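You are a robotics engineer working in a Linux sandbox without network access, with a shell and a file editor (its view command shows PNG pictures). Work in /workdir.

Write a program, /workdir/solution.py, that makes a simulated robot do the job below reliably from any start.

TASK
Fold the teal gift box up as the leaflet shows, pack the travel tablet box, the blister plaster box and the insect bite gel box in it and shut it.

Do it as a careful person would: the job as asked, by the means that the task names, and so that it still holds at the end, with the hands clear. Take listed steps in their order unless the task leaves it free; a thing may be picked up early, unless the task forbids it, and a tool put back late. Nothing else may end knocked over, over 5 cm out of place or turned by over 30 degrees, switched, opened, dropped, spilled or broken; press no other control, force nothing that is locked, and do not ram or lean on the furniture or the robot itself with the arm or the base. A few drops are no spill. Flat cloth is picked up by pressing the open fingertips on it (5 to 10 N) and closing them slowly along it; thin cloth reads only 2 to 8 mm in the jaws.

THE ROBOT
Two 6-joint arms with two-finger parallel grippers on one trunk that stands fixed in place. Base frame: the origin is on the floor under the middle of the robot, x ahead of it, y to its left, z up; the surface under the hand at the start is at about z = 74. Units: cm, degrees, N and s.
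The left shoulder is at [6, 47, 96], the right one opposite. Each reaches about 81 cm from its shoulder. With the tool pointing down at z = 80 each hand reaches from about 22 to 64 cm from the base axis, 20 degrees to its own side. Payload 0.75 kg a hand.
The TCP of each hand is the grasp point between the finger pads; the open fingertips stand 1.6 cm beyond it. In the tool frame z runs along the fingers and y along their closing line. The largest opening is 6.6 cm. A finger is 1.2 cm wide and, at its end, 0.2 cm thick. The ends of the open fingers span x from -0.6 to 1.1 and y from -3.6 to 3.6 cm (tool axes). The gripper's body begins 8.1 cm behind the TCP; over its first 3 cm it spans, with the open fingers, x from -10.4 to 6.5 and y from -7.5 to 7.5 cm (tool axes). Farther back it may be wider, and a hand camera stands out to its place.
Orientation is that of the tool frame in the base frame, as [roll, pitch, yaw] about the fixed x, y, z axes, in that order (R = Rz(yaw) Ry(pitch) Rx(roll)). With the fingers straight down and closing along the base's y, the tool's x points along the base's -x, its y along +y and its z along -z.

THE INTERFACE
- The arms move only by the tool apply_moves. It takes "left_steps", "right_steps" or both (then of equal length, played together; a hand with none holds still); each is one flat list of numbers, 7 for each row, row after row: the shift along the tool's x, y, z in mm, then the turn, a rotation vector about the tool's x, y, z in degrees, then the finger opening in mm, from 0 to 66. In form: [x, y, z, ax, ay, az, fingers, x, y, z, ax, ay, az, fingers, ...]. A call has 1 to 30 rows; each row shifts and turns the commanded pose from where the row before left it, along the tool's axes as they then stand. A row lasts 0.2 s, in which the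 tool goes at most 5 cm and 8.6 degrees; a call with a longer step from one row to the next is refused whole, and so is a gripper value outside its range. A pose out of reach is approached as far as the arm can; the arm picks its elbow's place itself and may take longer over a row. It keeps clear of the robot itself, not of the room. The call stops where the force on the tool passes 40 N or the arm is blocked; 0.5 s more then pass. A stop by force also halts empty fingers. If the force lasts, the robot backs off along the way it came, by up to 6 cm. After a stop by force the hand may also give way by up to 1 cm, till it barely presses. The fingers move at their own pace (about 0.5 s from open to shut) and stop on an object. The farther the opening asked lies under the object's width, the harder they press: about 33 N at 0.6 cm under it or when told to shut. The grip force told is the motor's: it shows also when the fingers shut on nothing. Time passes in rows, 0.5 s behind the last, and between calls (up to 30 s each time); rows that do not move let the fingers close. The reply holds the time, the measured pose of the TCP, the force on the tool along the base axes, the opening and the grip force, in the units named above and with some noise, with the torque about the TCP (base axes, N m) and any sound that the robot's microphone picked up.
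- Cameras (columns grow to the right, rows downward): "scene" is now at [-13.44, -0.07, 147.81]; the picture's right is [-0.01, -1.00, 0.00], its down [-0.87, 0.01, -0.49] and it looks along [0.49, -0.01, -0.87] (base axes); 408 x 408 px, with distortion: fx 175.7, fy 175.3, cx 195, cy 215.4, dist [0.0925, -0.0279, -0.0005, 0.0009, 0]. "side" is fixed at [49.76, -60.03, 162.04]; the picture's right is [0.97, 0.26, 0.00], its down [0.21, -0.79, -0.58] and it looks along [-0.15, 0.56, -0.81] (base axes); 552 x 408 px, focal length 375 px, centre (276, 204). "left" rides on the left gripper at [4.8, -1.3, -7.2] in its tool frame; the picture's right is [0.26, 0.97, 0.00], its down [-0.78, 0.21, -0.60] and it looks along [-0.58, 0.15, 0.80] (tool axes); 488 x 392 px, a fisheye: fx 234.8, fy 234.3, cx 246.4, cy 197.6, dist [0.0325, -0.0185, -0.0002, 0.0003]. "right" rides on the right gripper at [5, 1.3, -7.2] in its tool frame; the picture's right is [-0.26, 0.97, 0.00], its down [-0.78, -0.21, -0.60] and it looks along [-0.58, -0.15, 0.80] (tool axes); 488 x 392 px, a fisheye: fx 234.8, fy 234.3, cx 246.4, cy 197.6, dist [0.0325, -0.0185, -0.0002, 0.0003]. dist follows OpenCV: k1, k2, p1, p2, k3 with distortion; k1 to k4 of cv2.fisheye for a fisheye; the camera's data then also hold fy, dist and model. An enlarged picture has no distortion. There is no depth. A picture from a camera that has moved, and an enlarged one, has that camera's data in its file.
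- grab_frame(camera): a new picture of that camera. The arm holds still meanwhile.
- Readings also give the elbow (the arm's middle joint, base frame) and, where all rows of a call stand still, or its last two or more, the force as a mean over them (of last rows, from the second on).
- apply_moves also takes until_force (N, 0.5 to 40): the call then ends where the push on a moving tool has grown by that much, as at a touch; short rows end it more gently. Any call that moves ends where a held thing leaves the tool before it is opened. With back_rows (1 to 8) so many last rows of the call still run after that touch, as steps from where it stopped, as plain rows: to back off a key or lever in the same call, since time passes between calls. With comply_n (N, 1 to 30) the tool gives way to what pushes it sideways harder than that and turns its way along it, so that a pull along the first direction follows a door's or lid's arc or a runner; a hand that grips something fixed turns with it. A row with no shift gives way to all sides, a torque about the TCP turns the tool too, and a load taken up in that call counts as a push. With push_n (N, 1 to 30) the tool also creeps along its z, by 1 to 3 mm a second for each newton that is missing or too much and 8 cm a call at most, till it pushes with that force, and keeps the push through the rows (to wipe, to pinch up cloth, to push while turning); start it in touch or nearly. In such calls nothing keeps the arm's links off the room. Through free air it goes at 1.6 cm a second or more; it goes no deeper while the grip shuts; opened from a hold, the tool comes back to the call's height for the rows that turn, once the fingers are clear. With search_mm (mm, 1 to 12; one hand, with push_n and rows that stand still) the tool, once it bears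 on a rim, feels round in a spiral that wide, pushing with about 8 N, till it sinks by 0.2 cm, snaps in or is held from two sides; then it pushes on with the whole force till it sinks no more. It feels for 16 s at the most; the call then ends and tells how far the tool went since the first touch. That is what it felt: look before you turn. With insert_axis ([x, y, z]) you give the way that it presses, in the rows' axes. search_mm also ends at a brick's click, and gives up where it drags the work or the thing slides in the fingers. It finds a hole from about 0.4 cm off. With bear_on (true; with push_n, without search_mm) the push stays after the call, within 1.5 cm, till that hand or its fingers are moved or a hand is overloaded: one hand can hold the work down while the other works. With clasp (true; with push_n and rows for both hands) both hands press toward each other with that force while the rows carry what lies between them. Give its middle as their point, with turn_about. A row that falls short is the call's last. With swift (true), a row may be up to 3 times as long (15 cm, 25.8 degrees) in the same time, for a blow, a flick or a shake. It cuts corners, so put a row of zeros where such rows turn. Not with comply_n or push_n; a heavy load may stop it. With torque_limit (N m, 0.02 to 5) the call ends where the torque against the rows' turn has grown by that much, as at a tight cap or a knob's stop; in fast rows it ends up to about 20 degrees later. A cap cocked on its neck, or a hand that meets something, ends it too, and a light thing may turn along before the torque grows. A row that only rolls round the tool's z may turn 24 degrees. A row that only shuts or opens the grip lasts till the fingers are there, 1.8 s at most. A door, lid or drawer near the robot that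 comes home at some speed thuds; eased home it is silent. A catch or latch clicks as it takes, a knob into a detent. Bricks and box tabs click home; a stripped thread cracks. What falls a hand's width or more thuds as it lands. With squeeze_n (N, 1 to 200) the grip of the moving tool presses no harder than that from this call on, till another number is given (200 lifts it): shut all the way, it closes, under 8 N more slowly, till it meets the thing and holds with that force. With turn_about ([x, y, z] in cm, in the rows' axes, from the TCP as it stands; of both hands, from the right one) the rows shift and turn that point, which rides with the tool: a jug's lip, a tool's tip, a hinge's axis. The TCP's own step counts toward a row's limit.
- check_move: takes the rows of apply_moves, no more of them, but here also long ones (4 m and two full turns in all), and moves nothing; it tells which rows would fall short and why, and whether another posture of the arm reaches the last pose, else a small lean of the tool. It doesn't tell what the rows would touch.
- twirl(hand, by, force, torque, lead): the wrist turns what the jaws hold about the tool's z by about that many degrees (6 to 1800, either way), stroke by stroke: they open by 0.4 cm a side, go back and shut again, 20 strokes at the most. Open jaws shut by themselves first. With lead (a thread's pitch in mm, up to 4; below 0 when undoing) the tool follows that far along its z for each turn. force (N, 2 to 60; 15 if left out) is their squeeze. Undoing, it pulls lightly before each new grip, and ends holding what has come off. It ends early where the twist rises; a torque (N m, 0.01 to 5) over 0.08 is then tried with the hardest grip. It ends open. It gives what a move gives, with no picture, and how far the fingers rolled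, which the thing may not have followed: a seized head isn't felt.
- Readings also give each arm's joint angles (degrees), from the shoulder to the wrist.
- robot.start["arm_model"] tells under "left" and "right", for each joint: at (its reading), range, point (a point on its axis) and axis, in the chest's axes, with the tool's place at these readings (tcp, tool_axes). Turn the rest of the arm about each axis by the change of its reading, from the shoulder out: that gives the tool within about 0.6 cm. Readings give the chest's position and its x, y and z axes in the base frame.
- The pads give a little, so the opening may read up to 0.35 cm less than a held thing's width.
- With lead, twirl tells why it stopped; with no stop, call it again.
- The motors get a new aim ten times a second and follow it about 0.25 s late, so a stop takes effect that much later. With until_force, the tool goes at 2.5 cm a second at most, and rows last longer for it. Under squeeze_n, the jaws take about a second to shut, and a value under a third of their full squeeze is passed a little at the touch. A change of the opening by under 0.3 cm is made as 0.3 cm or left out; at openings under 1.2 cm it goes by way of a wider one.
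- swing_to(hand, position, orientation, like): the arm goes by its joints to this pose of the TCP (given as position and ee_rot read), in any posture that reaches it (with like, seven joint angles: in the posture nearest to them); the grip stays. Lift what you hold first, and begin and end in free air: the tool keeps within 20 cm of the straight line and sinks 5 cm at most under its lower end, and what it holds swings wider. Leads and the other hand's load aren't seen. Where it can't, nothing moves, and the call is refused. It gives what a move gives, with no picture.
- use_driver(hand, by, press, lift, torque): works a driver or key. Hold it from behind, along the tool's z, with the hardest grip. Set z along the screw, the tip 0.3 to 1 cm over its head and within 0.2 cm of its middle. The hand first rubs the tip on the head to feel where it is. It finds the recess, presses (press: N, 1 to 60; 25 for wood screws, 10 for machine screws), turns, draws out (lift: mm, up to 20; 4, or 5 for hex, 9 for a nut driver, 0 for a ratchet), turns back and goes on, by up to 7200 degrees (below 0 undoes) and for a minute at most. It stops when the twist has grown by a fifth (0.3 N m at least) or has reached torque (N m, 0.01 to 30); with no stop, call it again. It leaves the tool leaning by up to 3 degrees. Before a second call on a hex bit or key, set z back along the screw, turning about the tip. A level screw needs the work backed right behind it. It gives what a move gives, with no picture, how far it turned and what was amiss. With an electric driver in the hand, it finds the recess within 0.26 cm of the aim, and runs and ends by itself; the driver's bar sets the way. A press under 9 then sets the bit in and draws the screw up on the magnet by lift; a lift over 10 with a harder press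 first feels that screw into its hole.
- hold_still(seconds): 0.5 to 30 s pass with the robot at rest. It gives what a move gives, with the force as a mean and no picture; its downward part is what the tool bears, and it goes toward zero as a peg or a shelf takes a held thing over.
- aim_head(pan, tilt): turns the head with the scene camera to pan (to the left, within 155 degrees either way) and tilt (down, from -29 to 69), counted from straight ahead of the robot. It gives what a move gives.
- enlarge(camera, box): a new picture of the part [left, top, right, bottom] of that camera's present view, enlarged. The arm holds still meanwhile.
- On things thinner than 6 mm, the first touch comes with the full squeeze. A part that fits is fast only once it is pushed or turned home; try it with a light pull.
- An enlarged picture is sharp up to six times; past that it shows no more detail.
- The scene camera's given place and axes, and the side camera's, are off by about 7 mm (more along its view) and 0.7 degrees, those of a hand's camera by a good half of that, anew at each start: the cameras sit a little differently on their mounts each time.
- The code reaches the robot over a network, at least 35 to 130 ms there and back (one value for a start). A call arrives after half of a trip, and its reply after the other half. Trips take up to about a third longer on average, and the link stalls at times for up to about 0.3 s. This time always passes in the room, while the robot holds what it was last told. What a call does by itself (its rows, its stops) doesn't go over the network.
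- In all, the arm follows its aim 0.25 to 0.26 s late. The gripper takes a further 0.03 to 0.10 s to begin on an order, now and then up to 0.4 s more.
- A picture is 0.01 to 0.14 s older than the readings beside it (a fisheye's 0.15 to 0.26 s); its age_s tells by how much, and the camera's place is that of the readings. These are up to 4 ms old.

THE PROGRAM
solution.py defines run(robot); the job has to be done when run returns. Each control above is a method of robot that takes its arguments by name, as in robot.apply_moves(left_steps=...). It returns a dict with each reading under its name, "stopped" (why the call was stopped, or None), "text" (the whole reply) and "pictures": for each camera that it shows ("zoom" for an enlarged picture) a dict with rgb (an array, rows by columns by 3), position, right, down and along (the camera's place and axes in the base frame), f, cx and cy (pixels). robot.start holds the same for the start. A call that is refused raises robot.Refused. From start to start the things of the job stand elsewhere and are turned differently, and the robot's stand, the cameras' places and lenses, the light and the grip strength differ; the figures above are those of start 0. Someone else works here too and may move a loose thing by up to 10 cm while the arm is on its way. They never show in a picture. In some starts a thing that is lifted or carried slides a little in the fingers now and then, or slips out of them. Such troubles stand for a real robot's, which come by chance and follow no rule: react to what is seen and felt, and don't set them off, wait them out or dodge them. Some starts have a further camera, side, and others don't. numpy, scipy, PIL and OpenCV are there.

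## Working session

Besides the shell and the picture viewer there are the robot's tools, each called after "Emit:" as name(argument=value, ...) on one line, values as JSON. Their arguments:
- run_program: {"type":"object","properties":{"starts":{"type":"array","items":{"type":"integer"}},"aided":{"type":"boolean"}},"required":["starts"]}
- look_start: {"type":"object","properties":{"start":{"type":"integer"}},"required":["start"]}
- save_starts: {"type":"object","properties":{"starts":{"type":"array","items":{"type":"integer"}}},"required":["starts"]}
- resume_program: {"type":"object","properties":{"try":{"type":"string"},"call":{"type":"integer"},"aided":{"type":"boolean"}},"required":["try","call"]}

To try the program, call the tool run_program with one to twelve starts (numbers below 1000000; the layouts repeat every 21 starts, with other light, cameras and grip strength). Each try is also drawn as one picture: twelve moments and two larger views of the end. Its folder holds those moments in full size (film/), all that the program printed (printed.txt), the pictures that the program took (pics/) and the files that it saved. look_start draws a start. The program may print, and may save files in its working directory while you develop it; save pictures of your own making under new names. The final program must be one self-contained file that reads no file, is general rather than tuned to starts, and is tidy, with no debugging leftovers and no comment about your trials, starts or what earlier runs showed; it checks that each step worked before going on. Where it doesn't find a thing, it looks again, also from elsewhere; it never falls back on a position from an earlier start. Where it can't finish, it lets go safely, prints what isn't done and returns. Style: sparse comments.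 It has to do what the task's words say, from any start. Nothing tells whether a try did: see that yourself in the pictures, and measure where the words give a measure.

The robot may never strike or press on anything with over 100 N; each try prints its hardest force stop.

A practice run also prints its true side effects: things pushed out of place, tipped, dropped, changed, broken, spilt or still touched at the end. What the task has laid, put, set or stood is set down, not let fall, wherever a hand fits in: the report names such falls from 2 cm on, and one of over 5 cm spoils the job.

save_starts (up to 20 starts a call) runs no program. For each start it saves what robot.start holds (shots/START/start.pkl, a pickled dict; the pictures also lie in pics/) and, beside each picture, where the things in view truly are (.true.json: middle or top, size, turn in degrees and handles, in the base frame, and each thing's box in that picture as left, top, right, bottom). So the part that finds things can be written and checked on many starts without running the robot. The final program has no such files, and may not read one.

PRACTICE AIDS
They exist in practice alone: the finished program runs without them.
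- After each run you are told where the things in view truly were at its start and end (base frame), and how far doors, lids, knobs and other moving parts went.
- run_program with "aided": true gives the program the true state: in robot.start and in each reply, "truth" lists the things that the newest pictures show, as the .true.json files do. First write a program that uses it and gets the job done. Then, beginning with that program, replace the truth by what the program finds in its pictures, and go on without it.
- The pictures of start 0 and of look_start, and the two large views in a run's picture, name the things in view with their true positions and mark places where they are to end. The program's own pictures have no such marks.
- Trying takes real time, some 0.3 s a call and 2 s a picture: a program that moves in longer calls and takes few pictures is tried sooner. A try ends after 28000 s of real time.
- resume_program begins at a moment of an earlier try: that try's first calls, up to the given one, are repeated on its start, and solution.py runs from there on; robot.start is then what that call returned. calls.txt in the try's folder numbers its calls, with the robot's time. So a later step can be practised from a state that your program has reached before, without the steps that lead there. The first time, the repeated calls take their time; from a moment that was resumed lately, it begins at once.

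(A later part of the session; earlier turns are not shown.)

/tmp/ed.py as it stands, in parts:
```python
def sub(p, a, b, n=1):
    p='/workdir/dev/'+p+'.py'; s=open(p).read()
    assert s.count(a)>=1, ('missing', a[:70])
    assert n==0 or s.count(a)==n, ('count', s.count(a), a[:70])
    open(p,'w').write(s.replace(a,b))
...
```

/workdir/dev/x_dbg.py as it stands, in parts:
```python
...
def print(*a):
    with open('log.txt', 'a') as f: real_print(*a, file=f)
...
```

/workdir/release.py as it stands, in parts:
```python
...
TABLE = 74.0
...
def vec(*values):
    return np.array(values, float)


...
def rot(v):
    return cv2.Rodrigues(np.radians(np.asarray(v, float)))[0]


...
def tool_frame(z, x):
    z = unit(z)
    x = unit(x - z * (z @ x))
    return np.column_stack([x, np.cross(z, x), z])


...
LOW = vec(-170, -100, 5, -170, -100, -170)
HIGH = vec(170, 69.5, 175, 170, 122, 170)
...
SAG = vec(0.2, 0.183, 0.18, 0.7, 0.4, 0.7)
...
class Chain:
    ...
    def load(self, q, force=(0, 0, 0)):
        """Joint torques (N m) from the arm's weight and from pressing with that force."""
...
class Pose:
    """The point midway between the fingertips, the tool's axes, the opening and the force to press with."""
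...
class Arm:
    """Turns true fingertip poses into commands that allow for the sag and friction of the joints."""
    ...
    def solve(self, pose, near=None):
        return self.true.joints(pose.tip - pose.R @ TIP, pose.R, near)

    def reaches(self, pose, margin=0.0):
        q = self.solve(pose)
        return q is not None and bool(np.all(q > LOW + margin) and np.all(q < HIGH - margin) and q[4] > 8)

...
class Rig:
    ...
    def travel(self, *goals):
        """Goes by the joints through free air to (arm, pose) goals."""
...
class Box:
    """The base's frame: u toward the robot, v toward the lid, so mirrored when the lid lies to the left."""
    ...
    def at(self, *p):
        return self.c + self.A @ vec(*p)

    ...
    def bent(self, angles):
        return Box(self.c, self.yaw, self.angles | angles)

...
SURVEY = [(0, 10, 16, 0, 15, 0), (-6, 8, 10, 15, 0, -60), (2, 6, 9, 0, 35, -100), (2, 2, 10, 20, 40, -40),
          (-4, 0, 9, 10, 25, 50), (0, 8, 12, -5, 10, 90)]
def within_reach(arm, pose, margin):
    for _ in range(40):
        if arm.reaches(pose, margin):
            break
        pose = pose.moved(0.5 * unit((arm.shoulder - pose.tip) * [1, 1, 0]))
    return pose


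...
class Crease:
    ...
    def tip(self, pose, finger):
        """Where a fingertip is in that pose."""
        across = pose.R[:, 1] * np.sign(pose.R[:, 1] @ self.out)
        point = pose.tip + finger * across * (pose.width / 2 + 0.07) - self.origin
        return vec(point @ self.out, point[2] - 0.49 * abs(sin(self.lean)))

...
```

View /workdir/runs/104_start6310/film.png

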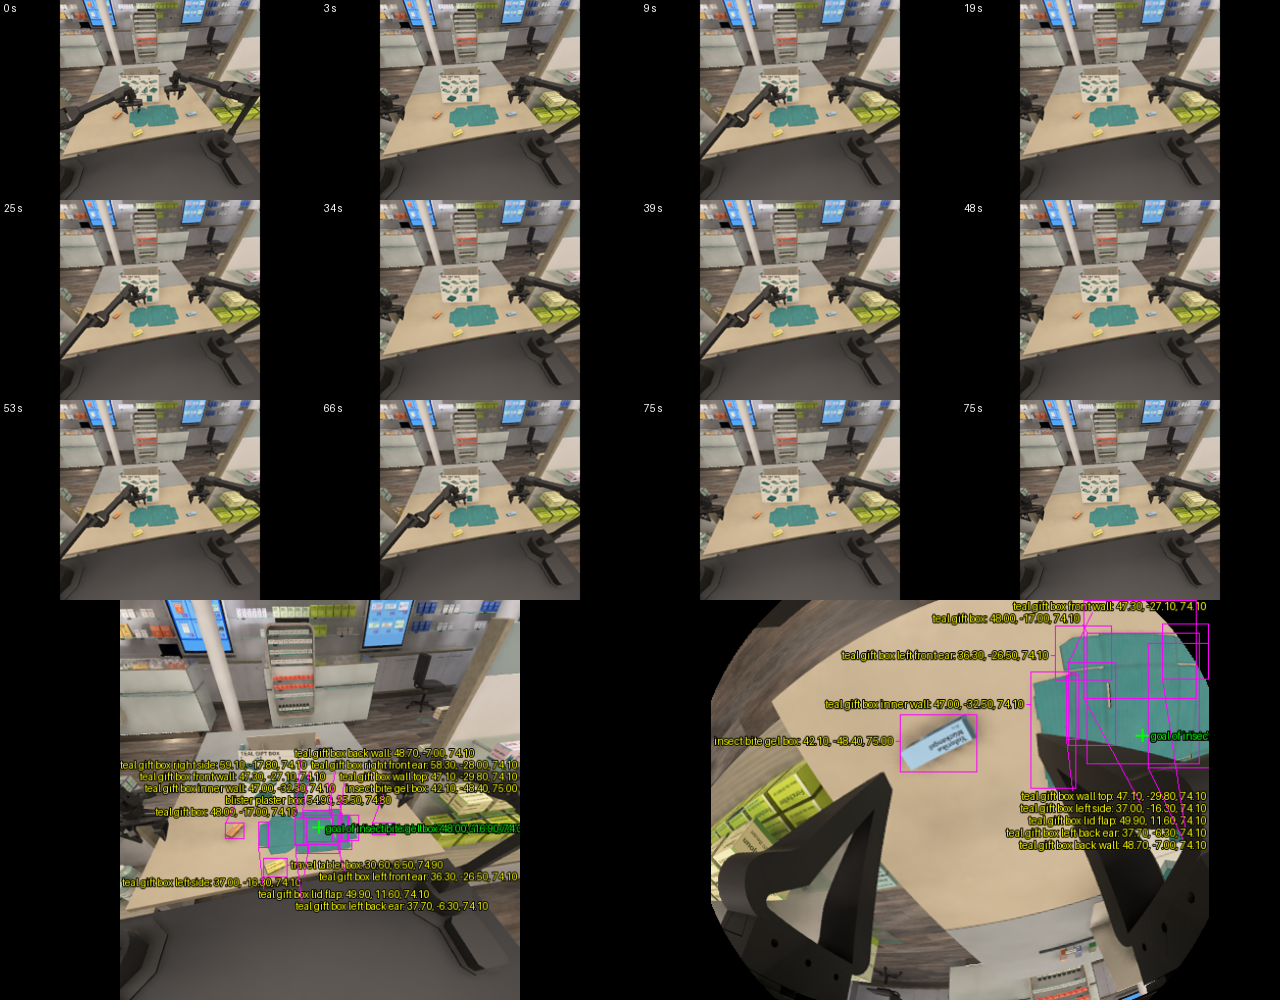

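```bash
cd /workdir && cat dev/a_base.py dev/c_box.py dev/e_job.py dev/f_run.py; cat b.sh dev/release.py dev/lib.py dev/fake.py dev/ed.py
```

```text
"""Folds the teal gift box, packs the three cartons and shuts it.  Units: cm, degrees, N."""
import re

import cv2
import numpy as np
from scipy.ndimage import map_coordinates
from scipy.optimize import least_squares, minimize
from scipy.spatial.transform import Rotation

TABLE = 74.0
CARD = 0.3
X, Y, Z = np.eye(3)


class Failed(Exception):
    pass


class Stopped(Failed):
    pass


def vec(*values):
    return np.array(values, float)


def unit(v):
    v = np.asarray(v, float)
    return v / np.linalg.norm(v, axis=-1, keepdims=True)


def sin(a):
    return np.sin(np.radians(a))


def cos(a):
    return np.cos(np.radians(a))


def atan2(y, x):
    return np.degrees(np.arctan2(y, x))


def wrap(a):
    return (a + 180) % 360 - 180


def rot(v):
    return cv2.Rodrigues(np.radians(np.asarray(v, float)))[0]


def rotvec(R):
    return Rotation.from_matrix(R).as_rotvec(degrees=True)


def tool_frame(z, x):
    z = unit(z)
    x = unit(x - z * (z @ x))
    return np.column_stack([x, np.cross(z, x), z])


def polar(radius, angle):
    return vec(radius * cos(angle), radius * sin(angle))
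# ---------------------------------------------------------------- the things

def both_halves(half):
    return half + [(-u, v) for u, v in half[::-1]]


def blank_panels():
    """For each panel of the flat blank: its parent, the way out from its crease, its outline and its uncut sides."""
    panels = {
        'base': (None, None, both_halves([(8.65, -7.65), (8.65, 7.65)]), (0, 1, 2)),
        'front': ('base', (0, -1), both_halves([(8.65, -7.65), (8.65, -12.45)]), (1,)),
        'top': ('front', (0, -1), both_halves([(8.5, -12.45), (8.5, -13.15)]), (1,)),
        'inner': ('top', (0, -1), both_halves([(8.35, -13.15), (8.15, -17.63), (6.65, -17.63), (6.5, -17.87),
                                               (3.2, -17.87), (3.05, -17.63)]), ()),
        'back': ('base', (0, 1), both_halves([(8.65, 7.65), (8.65, 12.45)]), (1,)),
        'lid': ('back', (0, 1), both_halves([(8.2, 12.45), (8.2, 26.77)]), (0, 1, 2)),
        'flap': ('lid', (0, 1), both_halves([(7.85, 26.77), (6.6, 30.7)]), ())}
    for s in (-1, 1):
        for name, parent, out, outline, uncut in (
                (('side', s), 'base', (s, 0), [(8.65, -7.3), (13.45, -7.3), (13.45, 7.3), (8.65, 7.3)], (0, 2)),
                (('ear', s, -1), ('side', s), (0, -1),
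                 [(8.9, -7.3), (8.9, -13.15), (12.2, -13.15), (13.22, -11.2), (13.22, -7.3)], ()),
                (('ear', s, 1), ('side', s), (0, 1), [(8.9, 7.3), (8.9, 12.7), (12.25, 12.7), (13.3, 10.8), (13.3, 7.3)], ()),
                (('wing', s), 'lid', (s, 0),
                 [(8.2, 12.9), (9.7, 13.55), (11.0, 15.1), (12.3, 17.4), (12.3, 24.4), (8.2, 26.0)], ())):
            panels[name] = (parent, out, [(s * u, v) for u, v in outline], uncut)
    return panels


PANELS = blank_panels()
HINGES = list(PANELS)[1:]
ROLLED = {'front': 90, 'top': 88, 'inner': 92}


class Box:
    """The base's frame: u toward the robot, v toward the lid, so mirrored when the lid lies to the left."""

    def __init__(self, centre, yaw, angles=None):
        self.c, self.yaw = vec(centre[0], centre[1], TABLE), yaw
        self.angles = dict.fromkeys(HINGES, 0.0) | (angles or {})
        self.flip = 1 if cos(yaw) < 0 else -1
        self.A = rot(Z * yaw) @ np.diag([self.flip, 1, 1])

    def at(self, *p):
        return self.c + self.A @ vec(*p)

    def dir(self, *p):
        return self.A @ vec(*p)

    def placed(self, centre, yaw):
        return Box(centre, yaw, self.angles)

    def bent(self, angles):
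        return Box(self.c, self.yaw, self.angles | angles)

    def frames(self):
        """For each panel, the map from the flat blank's middle plane to the room."""
        out = {'base': (self.A, self.at(0, 0, CARD / 2))}
        for name, (parent, way, outline, _) in list(PANELS.items())[1:]:
            turn, pivot = rot(vec(way[1], -way[0], 0) * self.angles[name]), vec(*outline[0], 0)
            R, p = out[parent]
            out[name] = R @ turn, p + R @ (pivot - turn @ pivot)
        return out


class Carton:
    def __init__(self, name, size, hue):
        self.name, self.size, self.hue = name, vec(*size), hue
        self.c = self.axis = None

    def corners(self, centre=None, axis=None):
        if centre is None:
            centre, axis = self.c, self.axis
        return np.array([centre + a * axis * self.size[0] / 2 + b * np.cross(Z, axis) * self.size[1] / 2
                         for a, b in ((1, 1), (1, -1), (-1, -1), (-1, 1))])
# ---------------------------------------------------------------- the job

SIDES = [('side', s) for s in (-1, 1)]
EARS = [('ear', s, e) for e in (1, -1) for s in (-1, 1)]


def beyond(outline, points):
    return min(-cv2.pointPolygonTest(outline, p[:2].tolist(), True) for p in points)


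class Job(Folder, Packer, Eyes, Debug):
    def __init__(self, robot):
        self.rig = Rig(robot)
        self.cartons = [Carton('travel tablet box', (8.5, 4.0, 1.8), -93),
                        Carton('blister plaster box', (9.0, 4.2, 1.7), -46),
                        Carton('insect bite gel box', (10.0, 3.0, 2.0), 131)]
        self.head_shift, self.head_turn = np.zeros(3), np.eye(3)
        self.holder = self.carrying = None
        self.pressed = self.flush = False
        self.gap = self.gap_width = 0
        self.free, self.crowded, self.attempt = [], [], 0

    def until(self, done, step, what, tries=5, look=None):
        """Repeats a step until a fresh look shows that it has worked."""
        for self.attempt in range(tries):
            if done():
                return
            try:
                step()
                self.park(*self.idle())
            except Failed as trouble:
                self.note('STOP %s' % trouble)
                print('Trouble in %s: %s' % (what, trouble))
                if not self.back_off():
                    raise Failed('getting the hands clear')
            (look or self.look)()
        if not done():
            raise Failed(what)

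    def idle(self):
        return [a for a in self.rig.arms.values() if a is not self.holder]

    def back_off(self):
        """After a broken-off move: sets down what is carried, lets go and takes the free hands away."""
        if self.holder and not self.holder.aim.force.any():
            self.holder = None
        for attempt in range(4):
            try:
                if self.carrying and not attempt:
                    self.hover(*self.carrying, 8)
                    self.set_down(*self.carrying)
                self.carrying = None
                for arm in self.idle():
                    if arm.aim is not arm.park:
                        arm.aim = arm.pose().moved(width=min(arm.width + 1.2, 6.6))
                        self.rig.go(arm, arm.aim, arm.aim, arm.aim.moved(-1.5 * attempt * arm.aim.R[:, 2]), squeeze_n=200)
                self.park(*self.idle())
                return True
            except Failed as trouble:
                print('Trouble in backing off: %s' % trouble)
        return False

    def station(self, y):
        x = np.clip(self.table.edge + 8.9, 42, 44.5)
        return vec(x, self.box.flip * (y + np.sign(y) * 0.45 * (x - 42)), TABLE)

    def askew(self):
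        return wrap(90 + 90 * self.box.flip - self.box.yaw)

    def secure(self, arm, v, lean, y):
        """Has that hand hold the base down, at the place on the table where the next folds are made."""
        if self.holder is not arm:
            self.release()
            self.hold(arm, v, lean)
            self.holder = arm
        if np.linalg.norm(self.box.c - self.station(y)) > 2:
            self.slide(arm, self.station(y))
            self.look()
        if arm is self.back:
            self.square(self.front, -11, self.angle('front'))
        else:
            self.square(self.back, 19, self.angle('back'))
        self.rig.bear_down(arm, 20)
        self.note('held', arm)

    def square(self, arm, v, raised=0):
        if abs(self.askew()) > 5 and raised < 12:
            self.swivel(arm, v, self.askew())
            self.look()

    def release(self):
        if self.holder:
            self.holder = None
            self.park(*self.idle())
            self.look()

    def zone(self):
        """The part of the table that the blank and the hands sweep."""
        box = self.box
        goals = [box.placed(self.station(y), 90 + 90 * box.flip) for y in (-7, 3)]
        points = [b.at(u, v, 0) for b, m in zip([box] + goals, (0, 0.5, 4.5))
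                  for u in (-13.5 - m / 2, 13.5 + m / 2) for v in (-18 - m, 31 + m)]
        return cv2.convexHull(np.float32(points)[:, :2].copy())

    def free_spot(self, arm, carton, lean):
        others, zone = [c.c for c in self.cartons if c is not carton], self.zone()
        spots = sorted((vec(x, y, TABLE) for x in range(30, 66, 2) for y in range(-60, 61, 2)),
                       key=lambda p: np.linalg.norm(p - carton.c))
        for spot in spots:
            if (self.table.bears(spot, 7) and beyond(zone, carton.corners(spot, X)) > 2
                    and all(np.linalg.norm(spot - p) > 11.5 for p in others) and graspable(arm, spot, -X, lean)
                    and all(graspable(arm, spot + d, -X, LEAN) for d in (2 * X, -3 * X))):
                return spot
        raise Failed('there is no free place for the %s' % carton.name)

    def set_aside(self, carton):
        arm = self.nearer_arm(carton)
        grasp = self.grasp(arm, carton, (LEAN, 12, 2, 32))
        if not grasp:
            return self.draw_in(arm, carton)
        spot = self.free_spot(arm, carton, grasp[1])
        self.pick(arm, carton, *grasp)
        self.put(arm, carton, spot, -X, grasp[1], 4.5)

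    def make_room(self):
        def out_of_way(carton):
            return beyond(self.zone(), carton.corners()) > 0.5 and self.grasp(self.nearer_arm(carton), carton, [LEAN])

        for carton in self.cartons:
            self.find(carton)
        for carton in self.cartons:
            self.until(lambda: out_of_way(carton), lambda: self.set_aside(carton), 'moving the %s aside' % carton.name,
                       8, lambda: self.find(carton))

    def centre_blank(self):
        goal = self.box.placed(self.station(-7), 90 + 90 * self.box.flip)
        self.until(lambda: np.linalg.norm(self.box.c - goal.c) < 1.5 and abs(self.askew()) < 3,
                   lambda: self.drag(goal), 'centring the blank', 8)

    def angle(self, *hinge):
        return self.box.angles[hinge if len(hinge) > 1 else hinge[0]]

    def fold_sides(self):
        def fold(side):
            self.secure(self.front, -1.8, 42, -7)
            if self.angle('side', side) < 18:
                lifted = self.prise(self.back, self.side_crease(side, -0.5, 30), 4.8, *((30, 0.15) if side < 0 else (42, 0)))
                if lifted < 25:
                    return
                self.box = self.box.bent({('side', side): 0.55 * (lifted - 14)})
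                self.park(self.back)
                self.look()
            self.push_side(self.back, side, max(self.angle('side', side), 7))

        for side in (-1, 1):
            self.free = [('side', side), ('ear', side, -1), ('ear', side, 1)]
            self.until(lambda: self.angle('side', side) > 82, lambda: fold(side), 'folding a side up', 8,
                       self.look_over if side < 0 else self.look)

    def fold_ears(self):
        def fold(side, end):
            if end > 0:
                self.secure(self.front, -1.8, 42, -7)
            else:
                self.secure(self.back, 4, 42, 3)
            self.sweep_ear(self.back if end > 0 else self.front, side, end)

        for i, ear in enumerate(EARS):
            self.free = SIDES + EARS[i:]
            self.until(lambda: self.angle(ear) > 82, lambda: fold(*ear[1:]), 'folding an ear in')

    def fold_front(self):
        def fold():
            arm = self.front
            self.secure(self.back, 4, 42, 3)
            if stands() and not self.pressed:
                self.press_ridge(arm)
                self.pressed = True
                return
            self.pressed = False
            rest = sum(map(self.angle, ROLLED))
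            if rest < 10 and self.prise(arm, self.front_crease(-13.15), 4.5, 50, 0, rest) < 42:
                return
            if stands():
                self.straddle_front(arm)
            else:
                for side in (-1, 1):
                    if self.angle('side', side) < 83:
                        self.nudge(arm, side)
                self.roll_front(arm)
            self.seat_front(arm)

        def stands():
            return self.angle('front') > 80

        self.free = SIDES + list(ROLLED)
        self.until(lambda: stands() and self.pressed and ('click' in self.rig.heard or self.attempt > 6), fold,
                   'rolling the front wall into its slots', 10)
        self.box = self.box.bent(ROLLED | dict.fromkeys(SIDES + EARS, 89.5))

    def fold_back(self):
        def fold():
            self.secure(self.front, 1, 28, 3)
            if self.angle('flap') < 12 and self.angle('back') < 4:
                self.prise(self.back, self.back_crease(26.77), 3.9, 50, -0.05, self.angle('flap'))
            else:
                self.swing_back(self.back)

        self.free = ['back', 'flap']
        self.until(lambda: self.angle('back') > 22, fold, 'folding the back wall up', 8)

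    def fold_lid(self):
        def bend(hinge, angle, move, *side):
            def step():
                self.secure(self.front, 1, 28, 3)
                if self.angle('back') < 21:
                    self.swing_back(self.back)
                else:
                    move(self.back, *side)

            self.until(lambda: self.angle(hinge) > angle, step, 'bending the wings and the flap of the lid', 7)

        for side in (-1, 1):
            bend(('wing', side), 50, self.twist_wing, side)
            bend(('wing', side), 90, self.crimp_wing, side)
        bend('flap', 36, self.twist_flap)
        self.release()

    def inside(self, carton):
        corners = (carton.corners() - self.box.at(0, 0.3, 0)) @ self.box.A
        return np.all(np.abs(corners[:, :2]) < vec(8, 7) + 0.5 * max(self.attempt - 3, 0))

    def pack(self):
        def pack(carton, u):
            arm = self.nearer_arm(carton)
            grasp = self.grasp(arm, carton, [LEAN])
            if not grasp:
                return self.set_aside(carton)
            axis = self.box.dir(0, 1 if arm is self.back else -1, 0)
            self.pick(arm, carton, *grasp)
            self.put(arm, carton, self.box.at(u, 0.3, CARD), axis, LEAN, 17.5 if arm is self.back else 8)
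            self.clear(arm, height=17)

        def look(carton):
            self.look()
            if not (self.inside(carton) and self.still_there(carton)):
                self.note('not there')
                self.find(carton)
            self.cartons_seen(carton)

        def stow(carton, u):
            self.find(carton)
            self.until(lambda: self.inside(carton), lambda: pack(carton, u), 'packing the ' + carton.name, 8,
                       lambda: look(carton))

        near, far, middle = self.cartons
        stow(near, 3.3)
        stow(far, -3.3)
        self.look_inside()
        self.until(lambda: self.gap_width > 4.1, lambda: self.spread(self.front), 'making room in the box',
                   look=self.look_inside)
        stow(middle, self.gap)
        self.look_inside()
        self.until(lambda: not self.crowded or self.attempt > 2, lambda: self.draw_off(self.front, self.crowded[0]),
                   'making room for the wings', look=self.look_inside)

    def shut(self):
        def lower():
            self.lean_on_front(self.front, -6.9, -44)
            self.lower_lid()
            self.tuck_flap()
            self.flush = False

        def tucked():
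            return self.angle('back') + self.angle('lid') > 170

        self.free = ['back', 'lid', 'flap']
        self.until(lambda: tucked() and self.flush, lambda: self.press_rim() if tucked() else lower(), 'shutting the lid', 6)
def run(robot):
    job = Job(robot)
    stages = [('finding the blank', job.setup), ('clearing the work place', job.make_room),
              ('centring the blank', job.centre_blank), ('folding the sides', job.fold_sides),
              ('folding the ears', job.fold_ears), ('folding the front wall', job.fold_front),
              ('folding the back wall', job.fold_back), ('bending the wings and the flap', job.fold_lid),
              ('packing the cartons', job.pack), ('shutting the lid', job.shut)]
    for i, (_, stage) in enumerate(stages):
        try:
            stage()
        except Exception as trouble:
            print('Gave up at: %s. Not done: %s.' % (trouble, ', '.join(name for name, _ in stages[i:])))
            job.holder = None
            job.back_off()
            return
    print('The gift box is folded, packed and shut.')
cd /workdir; python3 dev/build.py a_base b_arm c_box c_see c_find c_fit c_eyes x_dbg x_eyes d_fold d_pack e_job e2; python3 -c 'import solution'
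import re
parts='a_base b_arm c_box c_see c_find c_fit c_eyes d_fold d_pack e_job f_run'.split()
s='\n\n'.join(open(f'/workdir/dev/{p}.py').read() for p in parts)
s=re.sub(r'^ *(self\.(note|seen|calibrated|cartons_seen|inside_seen)|travelled)\(.*\n','',s,flags=re.M)
s=s.replace(', Debug)',')')
open('/workdir/release.py','w').write(s)
import pickle, sys, glob, json, os
def src(*parts): return ''.join(open(f'/workdir/dev/{p}.py').read() + '\n' for p in parts)
import sys,pickle
sys.path.insert(0,'/workdir')
from solution import *
class R: 
    start=pickle.load(open('/workdir/shots/0/start.pkl','rb')); Refused=Exception
def wrench(ch,q,t):
    p, _, axes, P = ch.links(q); J = np.hstack([np.cross(axes, p - P) / 100, axes]); return np.linalg.solve(J.T @ J + 1e-4 * np.eye(6), J.T @ t)
print=real_print
def sub(p, a, b, n=1):
    p='/workdir/dev/'+p+'.py'; s=open(p).read()
    assert s.count(a)>=1, ('missing', a[:70])
    assert n==0 or s.count(a)==n, ('count', s.count(a), a[:70])
    open(p,'w').write(s.replace(a,b))
def between(p, a, b, new):
    p='/workdir/dev/'+p+'.py'; s=open(p).read()
    i=s.index(a); j=s.index(b,i) if b else len(s)
    open(p,'w').write(s[:i]+new+s[j:])
def main(body):
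    open('/workdir/dev/e2.py','w').write('def run(robot):\n'+''.join('    '+l+'\n' for l in body.strip().split('\n')))
```

Emit:
save_starts(starts=[6310])

```text
shots/6310: start.pkl, pics/000_scene.true.json, pics/000_right.true.json, pics/000_left.true.json, pics/000_side.true.json
```

```bash
cd /workdir && cat > dev/t30.py <<'E'
import sys,pickle
sys.path.insert(0,'/workdir')
from release import *
st=pickle.load(open('/workdir/shots/6310/start.pkl','rb'))
arm=Arm('left',st)
print(arm.shoulder, st['arm_model']['left']['range'])
box=Box((48,-17),-4)
side=1
arm.aim=Pose(vec(36,43,TABLE+22),tool_frame(-Z,-X),6.6); arm.q=arm.solve(arm.aim)
for dx, dy, height, tilt_x, tilt_y, turn in SURVEY:
    down = vec(np.tan(np.radians(tilt_x)), -side * np.tan(np.radians(tilt_y)), -1)
    pose = Pose(box.at(0, 4, height) + [dx, side * (dy + 3), 0], tool_frame(down, rot(Z * turn * side) @ -X), 6.6)
    p=within_reach(arm,pose,3)
    print(pose.tip.round(1),p.tip.round(1),arm.reaches(p,3),None if arm.solve(p) is None else arm.solve(p).round(1))
E
python3 dev/t30.py; grep -n "LOW\|HIGH\|reaches\|within_reach" dev/[a-f]_*.py
```

```text
[ 6. 47. 96.] [[-175.0, 175.0], [-104.0, 70.0], [0.0, 0.0], [2.0, 178.0], [-175.0, 175.0], [-105.0, 126.0], [-175.0, 175.0]]
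[48.3 -0.  90. ] [47.6  0.7 90. ] True [44.  60.6 19.2 10.7 89.6 44.9]
[42.3 -2.  84. ] [42.3 -2.  84. ] True [ 58.   57.3  37.1 -13.   77.8  -1. ]
[50.3 -4.  83. ] [50.3 -4.  83. ] True [ 41.5  61.7  36.   29.4  60.9 -70.3]
[50.3 -8.  84. ] [50.3 -8.  84. ] True [47.1 55.7 49.2 22.3 36.4  1.2]
[ 44.3 -10.   83. ] [ 44.3 -10.   83. ] True [53.5 62.5 32.1  8.1 60.  98.4]
[48.3 -2.  86. ] [46.   0.6 86. ] True [ 45.2  63.4  21.   10.5  92.  136.3]
dev/b_arm.py:4:LOW = vec(-170, -100, 5, -170, -100, -170)
dev/b_arm.py:5:HIGH = vec(170, 69.5, 175, 170, 122, 170)
dev/b_arm.py:117:    def reaches(self, pose, margin=0.0):
dev/b_arm.py:119:        return q is not None and bool(np.all(q > LOW + margin) and np.all(q < HIGH - margin) and q[4] > 8)
dev/b_arm.py:126:            if q is None or np.any(q < LOW - 3) or np.any(q > HIGH + 3):
dev/b_arm.py:135:            out.append(np.clip(q + SAG * (effort - weight) + trim, LOW - 4, HIGH + vec(4, 0.4, 2, 4, 3, 4)))
dev/b_arm.py:256:                paths[arm].append(bent if arm.reaches(bent) else Pose(p + R @ TIP, R, pose.width))
dev/c_eyes.py:7:def within_reach(arm, pose, margin):
dev/c_eyes.py:9:        if arm.reaches(pose, margin):
dev/c_eyes.py:112:                self.rig.travel((arm, within_reach(arm, pose, 3)))
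dev/c_eyes.py:144:            self.rig.travel((arm, within_reach(arm, pose, 3)))
dev/d_fold.py:43:    """The most upright poses in which the arm reaches all those points, or None."""
dev/d_fold.py:46:        if all(arm.reaches(pose, margin) for pose in poses):
dev/d_fold.py:65:        self.rig.travel((arm, within_reach(arm, pose.moved(Z * max(0, TABLE + height - pose.tip[2]), force=0 * Z), 2)))
dev/d_job0.py:19:                while not arm.reaches(pose, 3): pose = pose.moved(unit((arm.shoulder - pose.tip) * [1, 1, 0]))
dev/d_pack.py:13:    return arm.reaches(pose, 3) and arm.reaches(pose.moved(7 * Z), 3)
```

```bash
cd /workdir && cat dev/d_pack.py && sed -n 1,140p dev/d_fold.py
```

```text
# ---------------------------------------------------------------- moves on the cartons

LEAN = 22


def gripping(point, axis, lean, width):
    """Jaws across a carton that lies along that axis, the hand leaning back toward the axis."""
    return Pose(point + Z * (0.55 + 0.49 * abs(sin(lean))), tool_frame(-Z * cos(lean) - axis * sin(lean), axis), width)


def graspable(arm, point, axis, lean):
    pose = gripping(point, axis, lean, 6.6)
    return arm.reaches(pose, 3) and arm.reaches(pose.moved(7 * Z), 3)


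class Packer:
    """The moves that shift the cartons."""

    def nearer_arm(self, carton):
        return min(self.rig.arms.values(), key=lambda a: np.linalg.norm(a.shoulder - carton.c))

    def grasp(self, arm, carton, leans):
        axes = sorted((carton.axis, -carton.axis), key=lambda a: a @ (carton.c - arm.shoulder))
        return next(((a, lean) for lean in leans for a in axes if graspable(arm, carton.c, a, lean)), None)

    def draw_in(self, arm, carton):
        """Slides a carton to an easier reach with a fingertip on its top."""
        top = carton.c + Z * carton.size[2]
        way = (arm.shoulder - top) * [1, 1, 0]
        way *= np.clip(np.linalg.norm(way) - 52, -8, 12) / np.linalg.norm(way)
        strokes = (track(arm, [top + 0.6 * unit(way) + t * way for t in np.linspace(0, share, 4)], margin)
                   for margin in (6, 2) for share in (1, 0.6, 0.3))
        poses = next(filter(None, strokes), None)
        if not poses:
            raise Failed('the %s is out of reach' % carton.name)
        self.hover(arm, poses[0].moved(width=6.6), 8)
        self.confirm_carton(arm, carton)
        self.rub({arm: poses}, 7)

    def pick(self, arm, carton, axis, lean):
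        rig = self.rig
        for limit in (6, 2):
            self.hover(arm, gripping(carton.c, axis, lean, 6.6), 8)
            if self.confirm_carton(arm, carton, limit) < 2:
                break
        width = carton.size[1] + 1.4 if np.linalg.norm(carton.c - self.box.c) < 8 else 6.6
        pose = gripping(carton.c, carton.axis * np.sign(carton.axis @ axis), lean, width)
        rig.go(arm, pose.moved(2.5 * Z), learn=True)
        rig.settle(arm)
        rig.go(arm, pose, step=0.6, learn=True)
        for _ in range(5):
            before = arm.width
            rig.go(arm, *[pose.moved(width=0)] * 3, step=0.5, squeeze_n=10)
            if before - arm.width < 0.1:
                break
        self.note('picked w=%s g=%s' % (arm.width, arm.grip), arm)
        self.check_grip(arm, carton)
        self.carrying = arm, pose

    def check_grip(self, arm, carton):
        if not 1.2 < arm.width < carton.size[1] + 0.4:
            self.carrying = None
            raise Stopped('the %s is not in the jaws' % carton.name)

    def set_down(self, arm, pose):
        rig, pose = self.rig, pose.moved(width=0)
        rig.go(arm, pose, pose.moved(force=-2 * Z), step=0.6)
        self.note('put', arm)
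        self.carrying = None
        loose = pose.moved(width=arm.width + 0.7)
        rig.go(arm, loose, loose, loose, loose.moved(2.5 * Z), step=0.6, squeeze_n=200)

    def put(self, arm, carton, point, axis, lean, height):
        rig, pose = self.rig, gripping(point, axis, lean, 0)
        self.hover(arm, pose, height)
        self.check_grip(arm, carton)
        rig.go(arm, pose.moved(2.5 * Z), learn=True)
        rig.settle(arm)
        self.check_grip(arm, carton)
        carton.c, carton.axis = point, axis
        self.set_down(arm, pose)

    def spread(self, arm):
        """Pushes two packed cartons apart with both fingertips, which also squares them."""
        def between(u):
            return Crease(self.box, (u, 0.3), (0, -1), (1, 0), 12, 1).pose((0, 0.9), 0, 5, 0)

        self.approach(arm, between(self.gap), above=2.5)
        self.rig.go(arm, *map(between, (self.gap, -1.55, -1.55, 1.85, 1.85, 0)), step=0.5)
        self.note('spread', arm)

    def draw_off(self, arm, side):
        """Slides a packed carton inward with one fingertip while the other holds the side wall back."""
        crease = self.side_crease(side, 0.3, -25, 1)

        def opened(reach, press):
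            return crease.span((-reach, 2.05), (-1.3, 2.6), (0, -press))

        self.approach(arm, opened(2.9, 0), above=4)
        self.rig.go(arm, opened(2.9, 0), opened(2.9, 8), step=0.5)
        self.note('pressed', arm, crease)
        self.rig.go(arm, *[opened(reach, 8) for reach in np.linspace(2.9, 4.9, 6)], step=0.5)
        self.note('drawn', arm, crease)
# ---------------------------------------------------------------- moves on the card

class Crease:
    """Tool poses in the plane across a crease: points are (outward, up), a positive tilt leans over the box."""

    def __init__(self, box, origin, out, along, lean, camera):
        self.origin, self.out, self.along = box.at(*origin, 0), box.dir(*out, 0), box.dir(*along, 0)
        self.lean, self.camera = lean, camera

    def pose(self, point, tilt, width, finger, force=(0, 0)):
        """Puts the outer fingertip (1), the inner one (-1) or their middle (0) at that point."""
        across = self.out * cos(tilt) + Z * sin(tilt)
        down = self.out * sin(tilt) - Z * cos(tilt)
        R = tool_frame(down * cos(self.lean) - self.along * sin(self.lean), self.along * self.camera)
        tip = (self.origin + self.out * point[0] + Z * point[1] - finger * across * (width / 2 + 0.07)
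               - down * 0.49 * abs(sin(self.lean)))
        return Pose(tip, R, width, self.out * force[0] + Z * force[1])

    def tip(self, pose, finger):
        """Where a fingertip is in that pose."""
        across = pose.R[:, 1] * np.sign(pose.R[:, 1] @ self.out)
        point = pose.tip + finger * across * (pose.width / 2 + 0.07) - self.origin
        return vec(point @ self.out, point[2] - 0.49 * abs(sin(self.lean)))

    def span(self, inner, outer, force):
        """Puts both fingertips at given points."""
        gap = np.asarray(outer) - inner
        return self.pose(inner, atan2(gap[1], gap[0]), np.linalg.norm(gap) - 0.14, -1, force)


def on_wall(wall, roll, radius):
    """A point on the inner wall's back, seen from the front crease."""
    return (polar(4.8, wall) + polar(0.7, wall + np.clip(roll - 22, 0, 90)) + polar(radius, wall + roll)
            + polar(0.2, wall + roll - 90) + [0, 0.15])


def leaning(arm, tip, tilt, width=0.0):
    radial = unit((tip - arm.shoulder) * [1, 1, 0])
    return Pose(tip + Z * 0.49 * sin(tilt), tool_frame(radial * sin(tilt) - Z * cos(tilt), -radial), width)


def track(arm, points, margin=6):
    """The most upright poses in which the arm reaches all those points, or None."""
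    for tilt in range(5, 51, 5):
        poses = [leaning(arm, point, tilt) for point in points]
        if all(arm.reaches(pose, margin) for pose in poses):
            return poses


class Folder:
    """The moves that work the card."""

    def clear(self, *arms, height=11):
        self.rig.move({a: [a.aim.moved(force=0 * Z),
                           a.aim.moved(Z * max(0, TABLE + height - a.aim.tip[2]), force=0 * Z)] for a in arms})

    def park(self, *arms, shift=0):
        arms = [a for a in arms if a.aim is not a.park or np.any(shift)]
        if arms:
            self.clear(*arms)
            self.rig.travel(*[(a, a.park.moved(shift) if np.any(shift) else a.park) for a in arms])

    def hover(self, arm, pose, height):
        self.clear(arm, height=height)
        self.rig.travel((arm, within_reach(arm, pose.moved(Z * max(0, TABLE + height - pose.tip[2]), force=0 * Z), 2)))

    def approach(self, arm, pose, height=11, above=1.2):
        self.hover(arm, pose, height)
        if not self.held():
            self.confirm()
        self.rig.go(arm, pose.moved(Z * above, force=0 * Z), learn=True)
        self.rig.settle(arm)

    def held(self):
        return any(a.aim.force.any() for a in self.rig.arms.values())

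    def rub(self, tracks, press):
        """Presses shut fingertips on something and slides it along."""
        rig = self.rig
        rig.move({a: [t[0].moved(Z)] for a, t in tracks.items()}, learn=True)
        rig.move({a: [t[0], t[0].moved(force=-press * Z)] for a, t in tracks.items()}, 0.4)
        rig.move({a: [p.moved(force=press * (0.45 * unit(p.tip - q.tip + 1e-6) - Z)) for q, p in zip(t, t[1:])]
                  for a, t in tracks.items()}, 0.8)
        rig.move({a: [a.pose().moved(force=-4 * Z), a.pose().moved(Z)] for a in tracks}, 0.5)

    def drag(self, goal):
        """Slides the flat blank, with both hands where it has to turn."""
        start = self.box
        stages = [start.placed(start.c + 1.1 * t * (goal.c - start.c), start.yaw + 1.3 * t * wrap(goal.yaw - start.yaw))
                  for t in np.linspace(0, 1, 6)]

        def first(arm, spots):
            ways = ([box.at(u, v, CARD) for box in stages] for u, v in spots)
            return next(filter(None, (track(arm, w) for w in ways if min(p[0] for p in w) > self.table.edge + 2.5)), None)

        tracks = {self.front: first(self.front, [(u, v) for v in (-10, -5) for u in (0, 5, -5)]),
                  self.back: first(self.back, [(u, v) for v in (19, 23, 15) for u in (0, 5, -5)])}
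        if not all(tracks.values()):
            stages = [start.placed(box.c + t * X * 2, start.yaw) for t, box in zip(np.linspace(0, 1, 6), stages)]
            arm = min(tracks, key=lambda a: np.linalg.norm(a.shoulder - start.c))
            tracks = {arm: first(arm, [(u, v) for v in (3, -3) for u in (0, -5)])}
            if not tracks[arm]:
                raise Failed('the blank is out of reach')
        self.rig.travel(*[(a, t[0].moved(5 * Z)) for a, t in tracks.items()])
        self.confirm(1.0)
        self.rub(tracks, 14)
        self.box = stages[4]

    def holding(self, arm, v, lean):
        side = 1 if arm is self.back else -1
        R = tool_frame(self.box.dir(0, -side * sin(lean), -cos(lean)), self.box.dir(1, 0, 0))
        return Pose(self.box.at(0, v, CARD + 0.1), R, 0)

    def hold(self, arm, v, lean):
        pose = self.holding(arm, v, lean)
        self.approach(arm, pose)
        self.rig.go(arm, pose, pose.moved(force=-27 * Z), step=0.6)

    def slide(self, arm, centre):
        """Moves the box along with the hand that holds it."""
        shift = centre - self.box.c
        force = -12 * Z + 4 * unit(shift)
        self.rig.go(arm, arm.aim.moved(force=force), arm.aim.moved(shift, force=force),
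                    arm.aim.moved(shift, force=-25 * Z), step=0.8)
        self.box = self.box.placed(centre, self.box.yaw)

    def swivel(self, arm, v, turn):
        """Turns the box about the hand that holds it."""
        pivot, spot = self.holder.pose().tip * [1, 1, 0], self.box.at(0, v, CARD)
        poses = track(arm, [pivot + rot(Z * (turn + np.sign(turn)) * t) @ (spot - pivot) for t in np.linspace(0, 1, 4)])
        if poses:
            self.hover(arm, poses[0], 9)
            firm = self.holder.aim.moved((self.holder.pose().tip - self.holder.aim.tip) * [1, 1, 0])
            self.rig.go(self.holder, firm.moved(force=-9 * Z), step=0.6)
            self.rub({arm: poses}, 16)
            self.rig.go(self.holder, firm, step=0.6)
            self.park(arm)

    def side_crease(self, side, v, lean, camera=-1):
        return Crease(self.box, (8.65 * side, v), (side, 0), (0, 1), lean, camera)
```

```bash
cd /workdir && cat > dev/t31.py <<'E'
import sys,pickle,traceback,collections
sys.path.insert(0,'/workdir')
from release import *
st=pickle.load(open('/workdir/shots/6310/start.pkl','rb'))
class Rb: start=st; Refused=KeyError
class Fake(Rig):
    def play(self,queue,options):
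        for arm,todo in queue.items():
            arm.command=todo[-1][0]
            arm.q=arm.command+SAG*arm.nominal.load(arm.command)
    def swing(self,arm,pose):
        arm.q=arm.solve(pose); arm.aim=pose
    def settle(self,*a): return True
rng=np.random.default_rng(0)
def trial(box,py):
    rig=Fake(Rb); out=[]
    for arm in rig.arms.values():
        side=np.sign(arm.shoulder[1])
        arm.park=Pose(vec(36,side*py,TABLE+22),tool_frame(-Z,-X),6.6); rig.swing(arm,arm.park)
        try:
            for i,(dx, dy, height, tilt_x, tilt_y, turn) in enumerate(SURVEY):
                down = vec(np.tan(np.radians(tilt_x)), -side * np.tan(np.radians(tilt_y)), -1)
                pose = Pose(box.at(0, 4, height) + [dx, side * (dy + 3), 0], tool_frame(down, rot(Z * turn * side) @ -X), 6.6)
                last=arm.solve(arm.aim)
                rig.travel((arm,within_reach(arm,pose,3)))
            i=6; last=arm.solve(arm.aim)
            rig.travel((arm,arm.park))
        except Failed as e:
            out.append((arm.name,i,traceback.extract_tb(e.__traceback__)[-1].name,last[2].round(1)))
    return out
n=0
for k in range(100):
    r=trial(Box((48+rng.normal()*1.2,-17+rng.normal()*1.2),-4+rng.normal()),rng.uniform(33,43))
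    if r: n+=1; print(r)
print('near 6310',n,'/100')
n=0
for k in range(300):
    b=Box((rng.uniform(36,52),rng.uniform(-22,24)),rng.choice([0,180])+rng.uniform(-30,30))
    r=trial(b,rng.uniform(33,43))
    if r: n+=1; print(b.c.round(1),round(b.yaw),r)
print('anywhere',n,'/300')
E
time python3 dev/t31.py
```

```text
[('left', 1, 'commands', np.float64(12.3))]
near 6310 1 /100
anywhere 0 /300
real	1m12.180s
user	1m10.652s
sys	0m0.086s
```

```bash
cd /workdir/dev && python3 - <<'E'
from ed import sub
sub('b_arm','''        if abs(c) > 1:
            return None
''','''        if not -1 < c < 1.05:
            return None
        c = min(c, 1)
''')
sub('b_arm','''    def reaches(self, pose, margin=0.0):
        q = self.solve(pose)
        return q is not None and bool(np.all(q > LOW + margin) and np.all(q < HIGH - margin) and q[4] > 8)
''','''    def reaches(self, pose, margin=0.0):
        """Whether the joints stay that far inside their ranges, with the elbow and the wrist bent."""
        q = self.solve(pose)
        return q is not None and bool(np.all(q > LOW + margin) and np.all(q < HIGH - margin) and q[2] > 24 and q[4] > 8)
''')
E
cd /workdir && python3 dev/release.py && python3 dev/lint.py && python3 dev/t30.py && time python3 dev/t31.py; grep -n "solve(" dev/[a-f]_*.py
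```

```text
undefined set()
attr never read set()
self attr undefined set()
longest 127
[ 6. 47. 96.] [[-175.0, 175.0], [-104.0, 70.0], [0.0, 0.0], [2.0, 178.0], [-175.0, 175.0], [-105.0, 126.0], [-175.0, 175.0]]
[48.3 -0.  90. ] [47.3  1.1 90. ] True [43.9 56.3 27.8 10.8 85.5 44.1]
[42.3 -2.  84. ] [42.3 -2.  84. ] True [ 58.   57.3  37.1 -13.   77.8  -1. ]
[50.3 -4.  83. ] [50.3 -4.  83. ] True [ 41.5  61.7  36.   29.4  60.9 -70.3]
[50.3 -8.  84. ] [50.3 -8.  84. ] True [47.1 55.7 49.2 22.3 36.4  1.2]
[ 44.3 -10.   83. ] [ 44.3 -10.   83. ] True [53.5 62.5 32.1  8.1 60.  98.4]
[48.3 -2.  86. ] [45.7  1.  86. ] True [ 45.1  59.4  28.8  10.5  88.2 135.6]
near 6310 0 /100
anywhere 0 /300
dev/b_arm.py:69:        return np.linalg.norm(np.linalg.solve(J.T @ J + 1e-4 * np.eye(6), J.T @ torque)[:3])
dev/b_arm.py:115:    def solve(self, pose, near=None):
dev/b_arm.py:120:        q = self.solve(pose)
dev/b_arm.py:127:            q = self.solve(pose, at)
dev/b_arm.py:176:        q = arm.solve(pose)
dev/b_arm.py:249:            start, end = arm.solve(arm.aim, arm.q), arm.solve(goal)
dev/c_fit.py:103:            move = -np.linalg.solve(H + np.diag(0.02 * np.diag(H) + 0.02 / steps ** 2), g)
dev/c_see.py:87:            x = -np.linalg.solve(info + prior, J.T @ (w * r) + prior @ np.r_[p - view.p, rotvec(R @ view.R.T)])
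real	1m10.690s
user	1m9.768s
sys	0m0.089s
```

```bash
cd /workdir && cp release.py solution.py && cp release.py release_105.py && rm -rf dev_bak_105 && cp -r dev dev_bak_105
```

```text
(no output)
```

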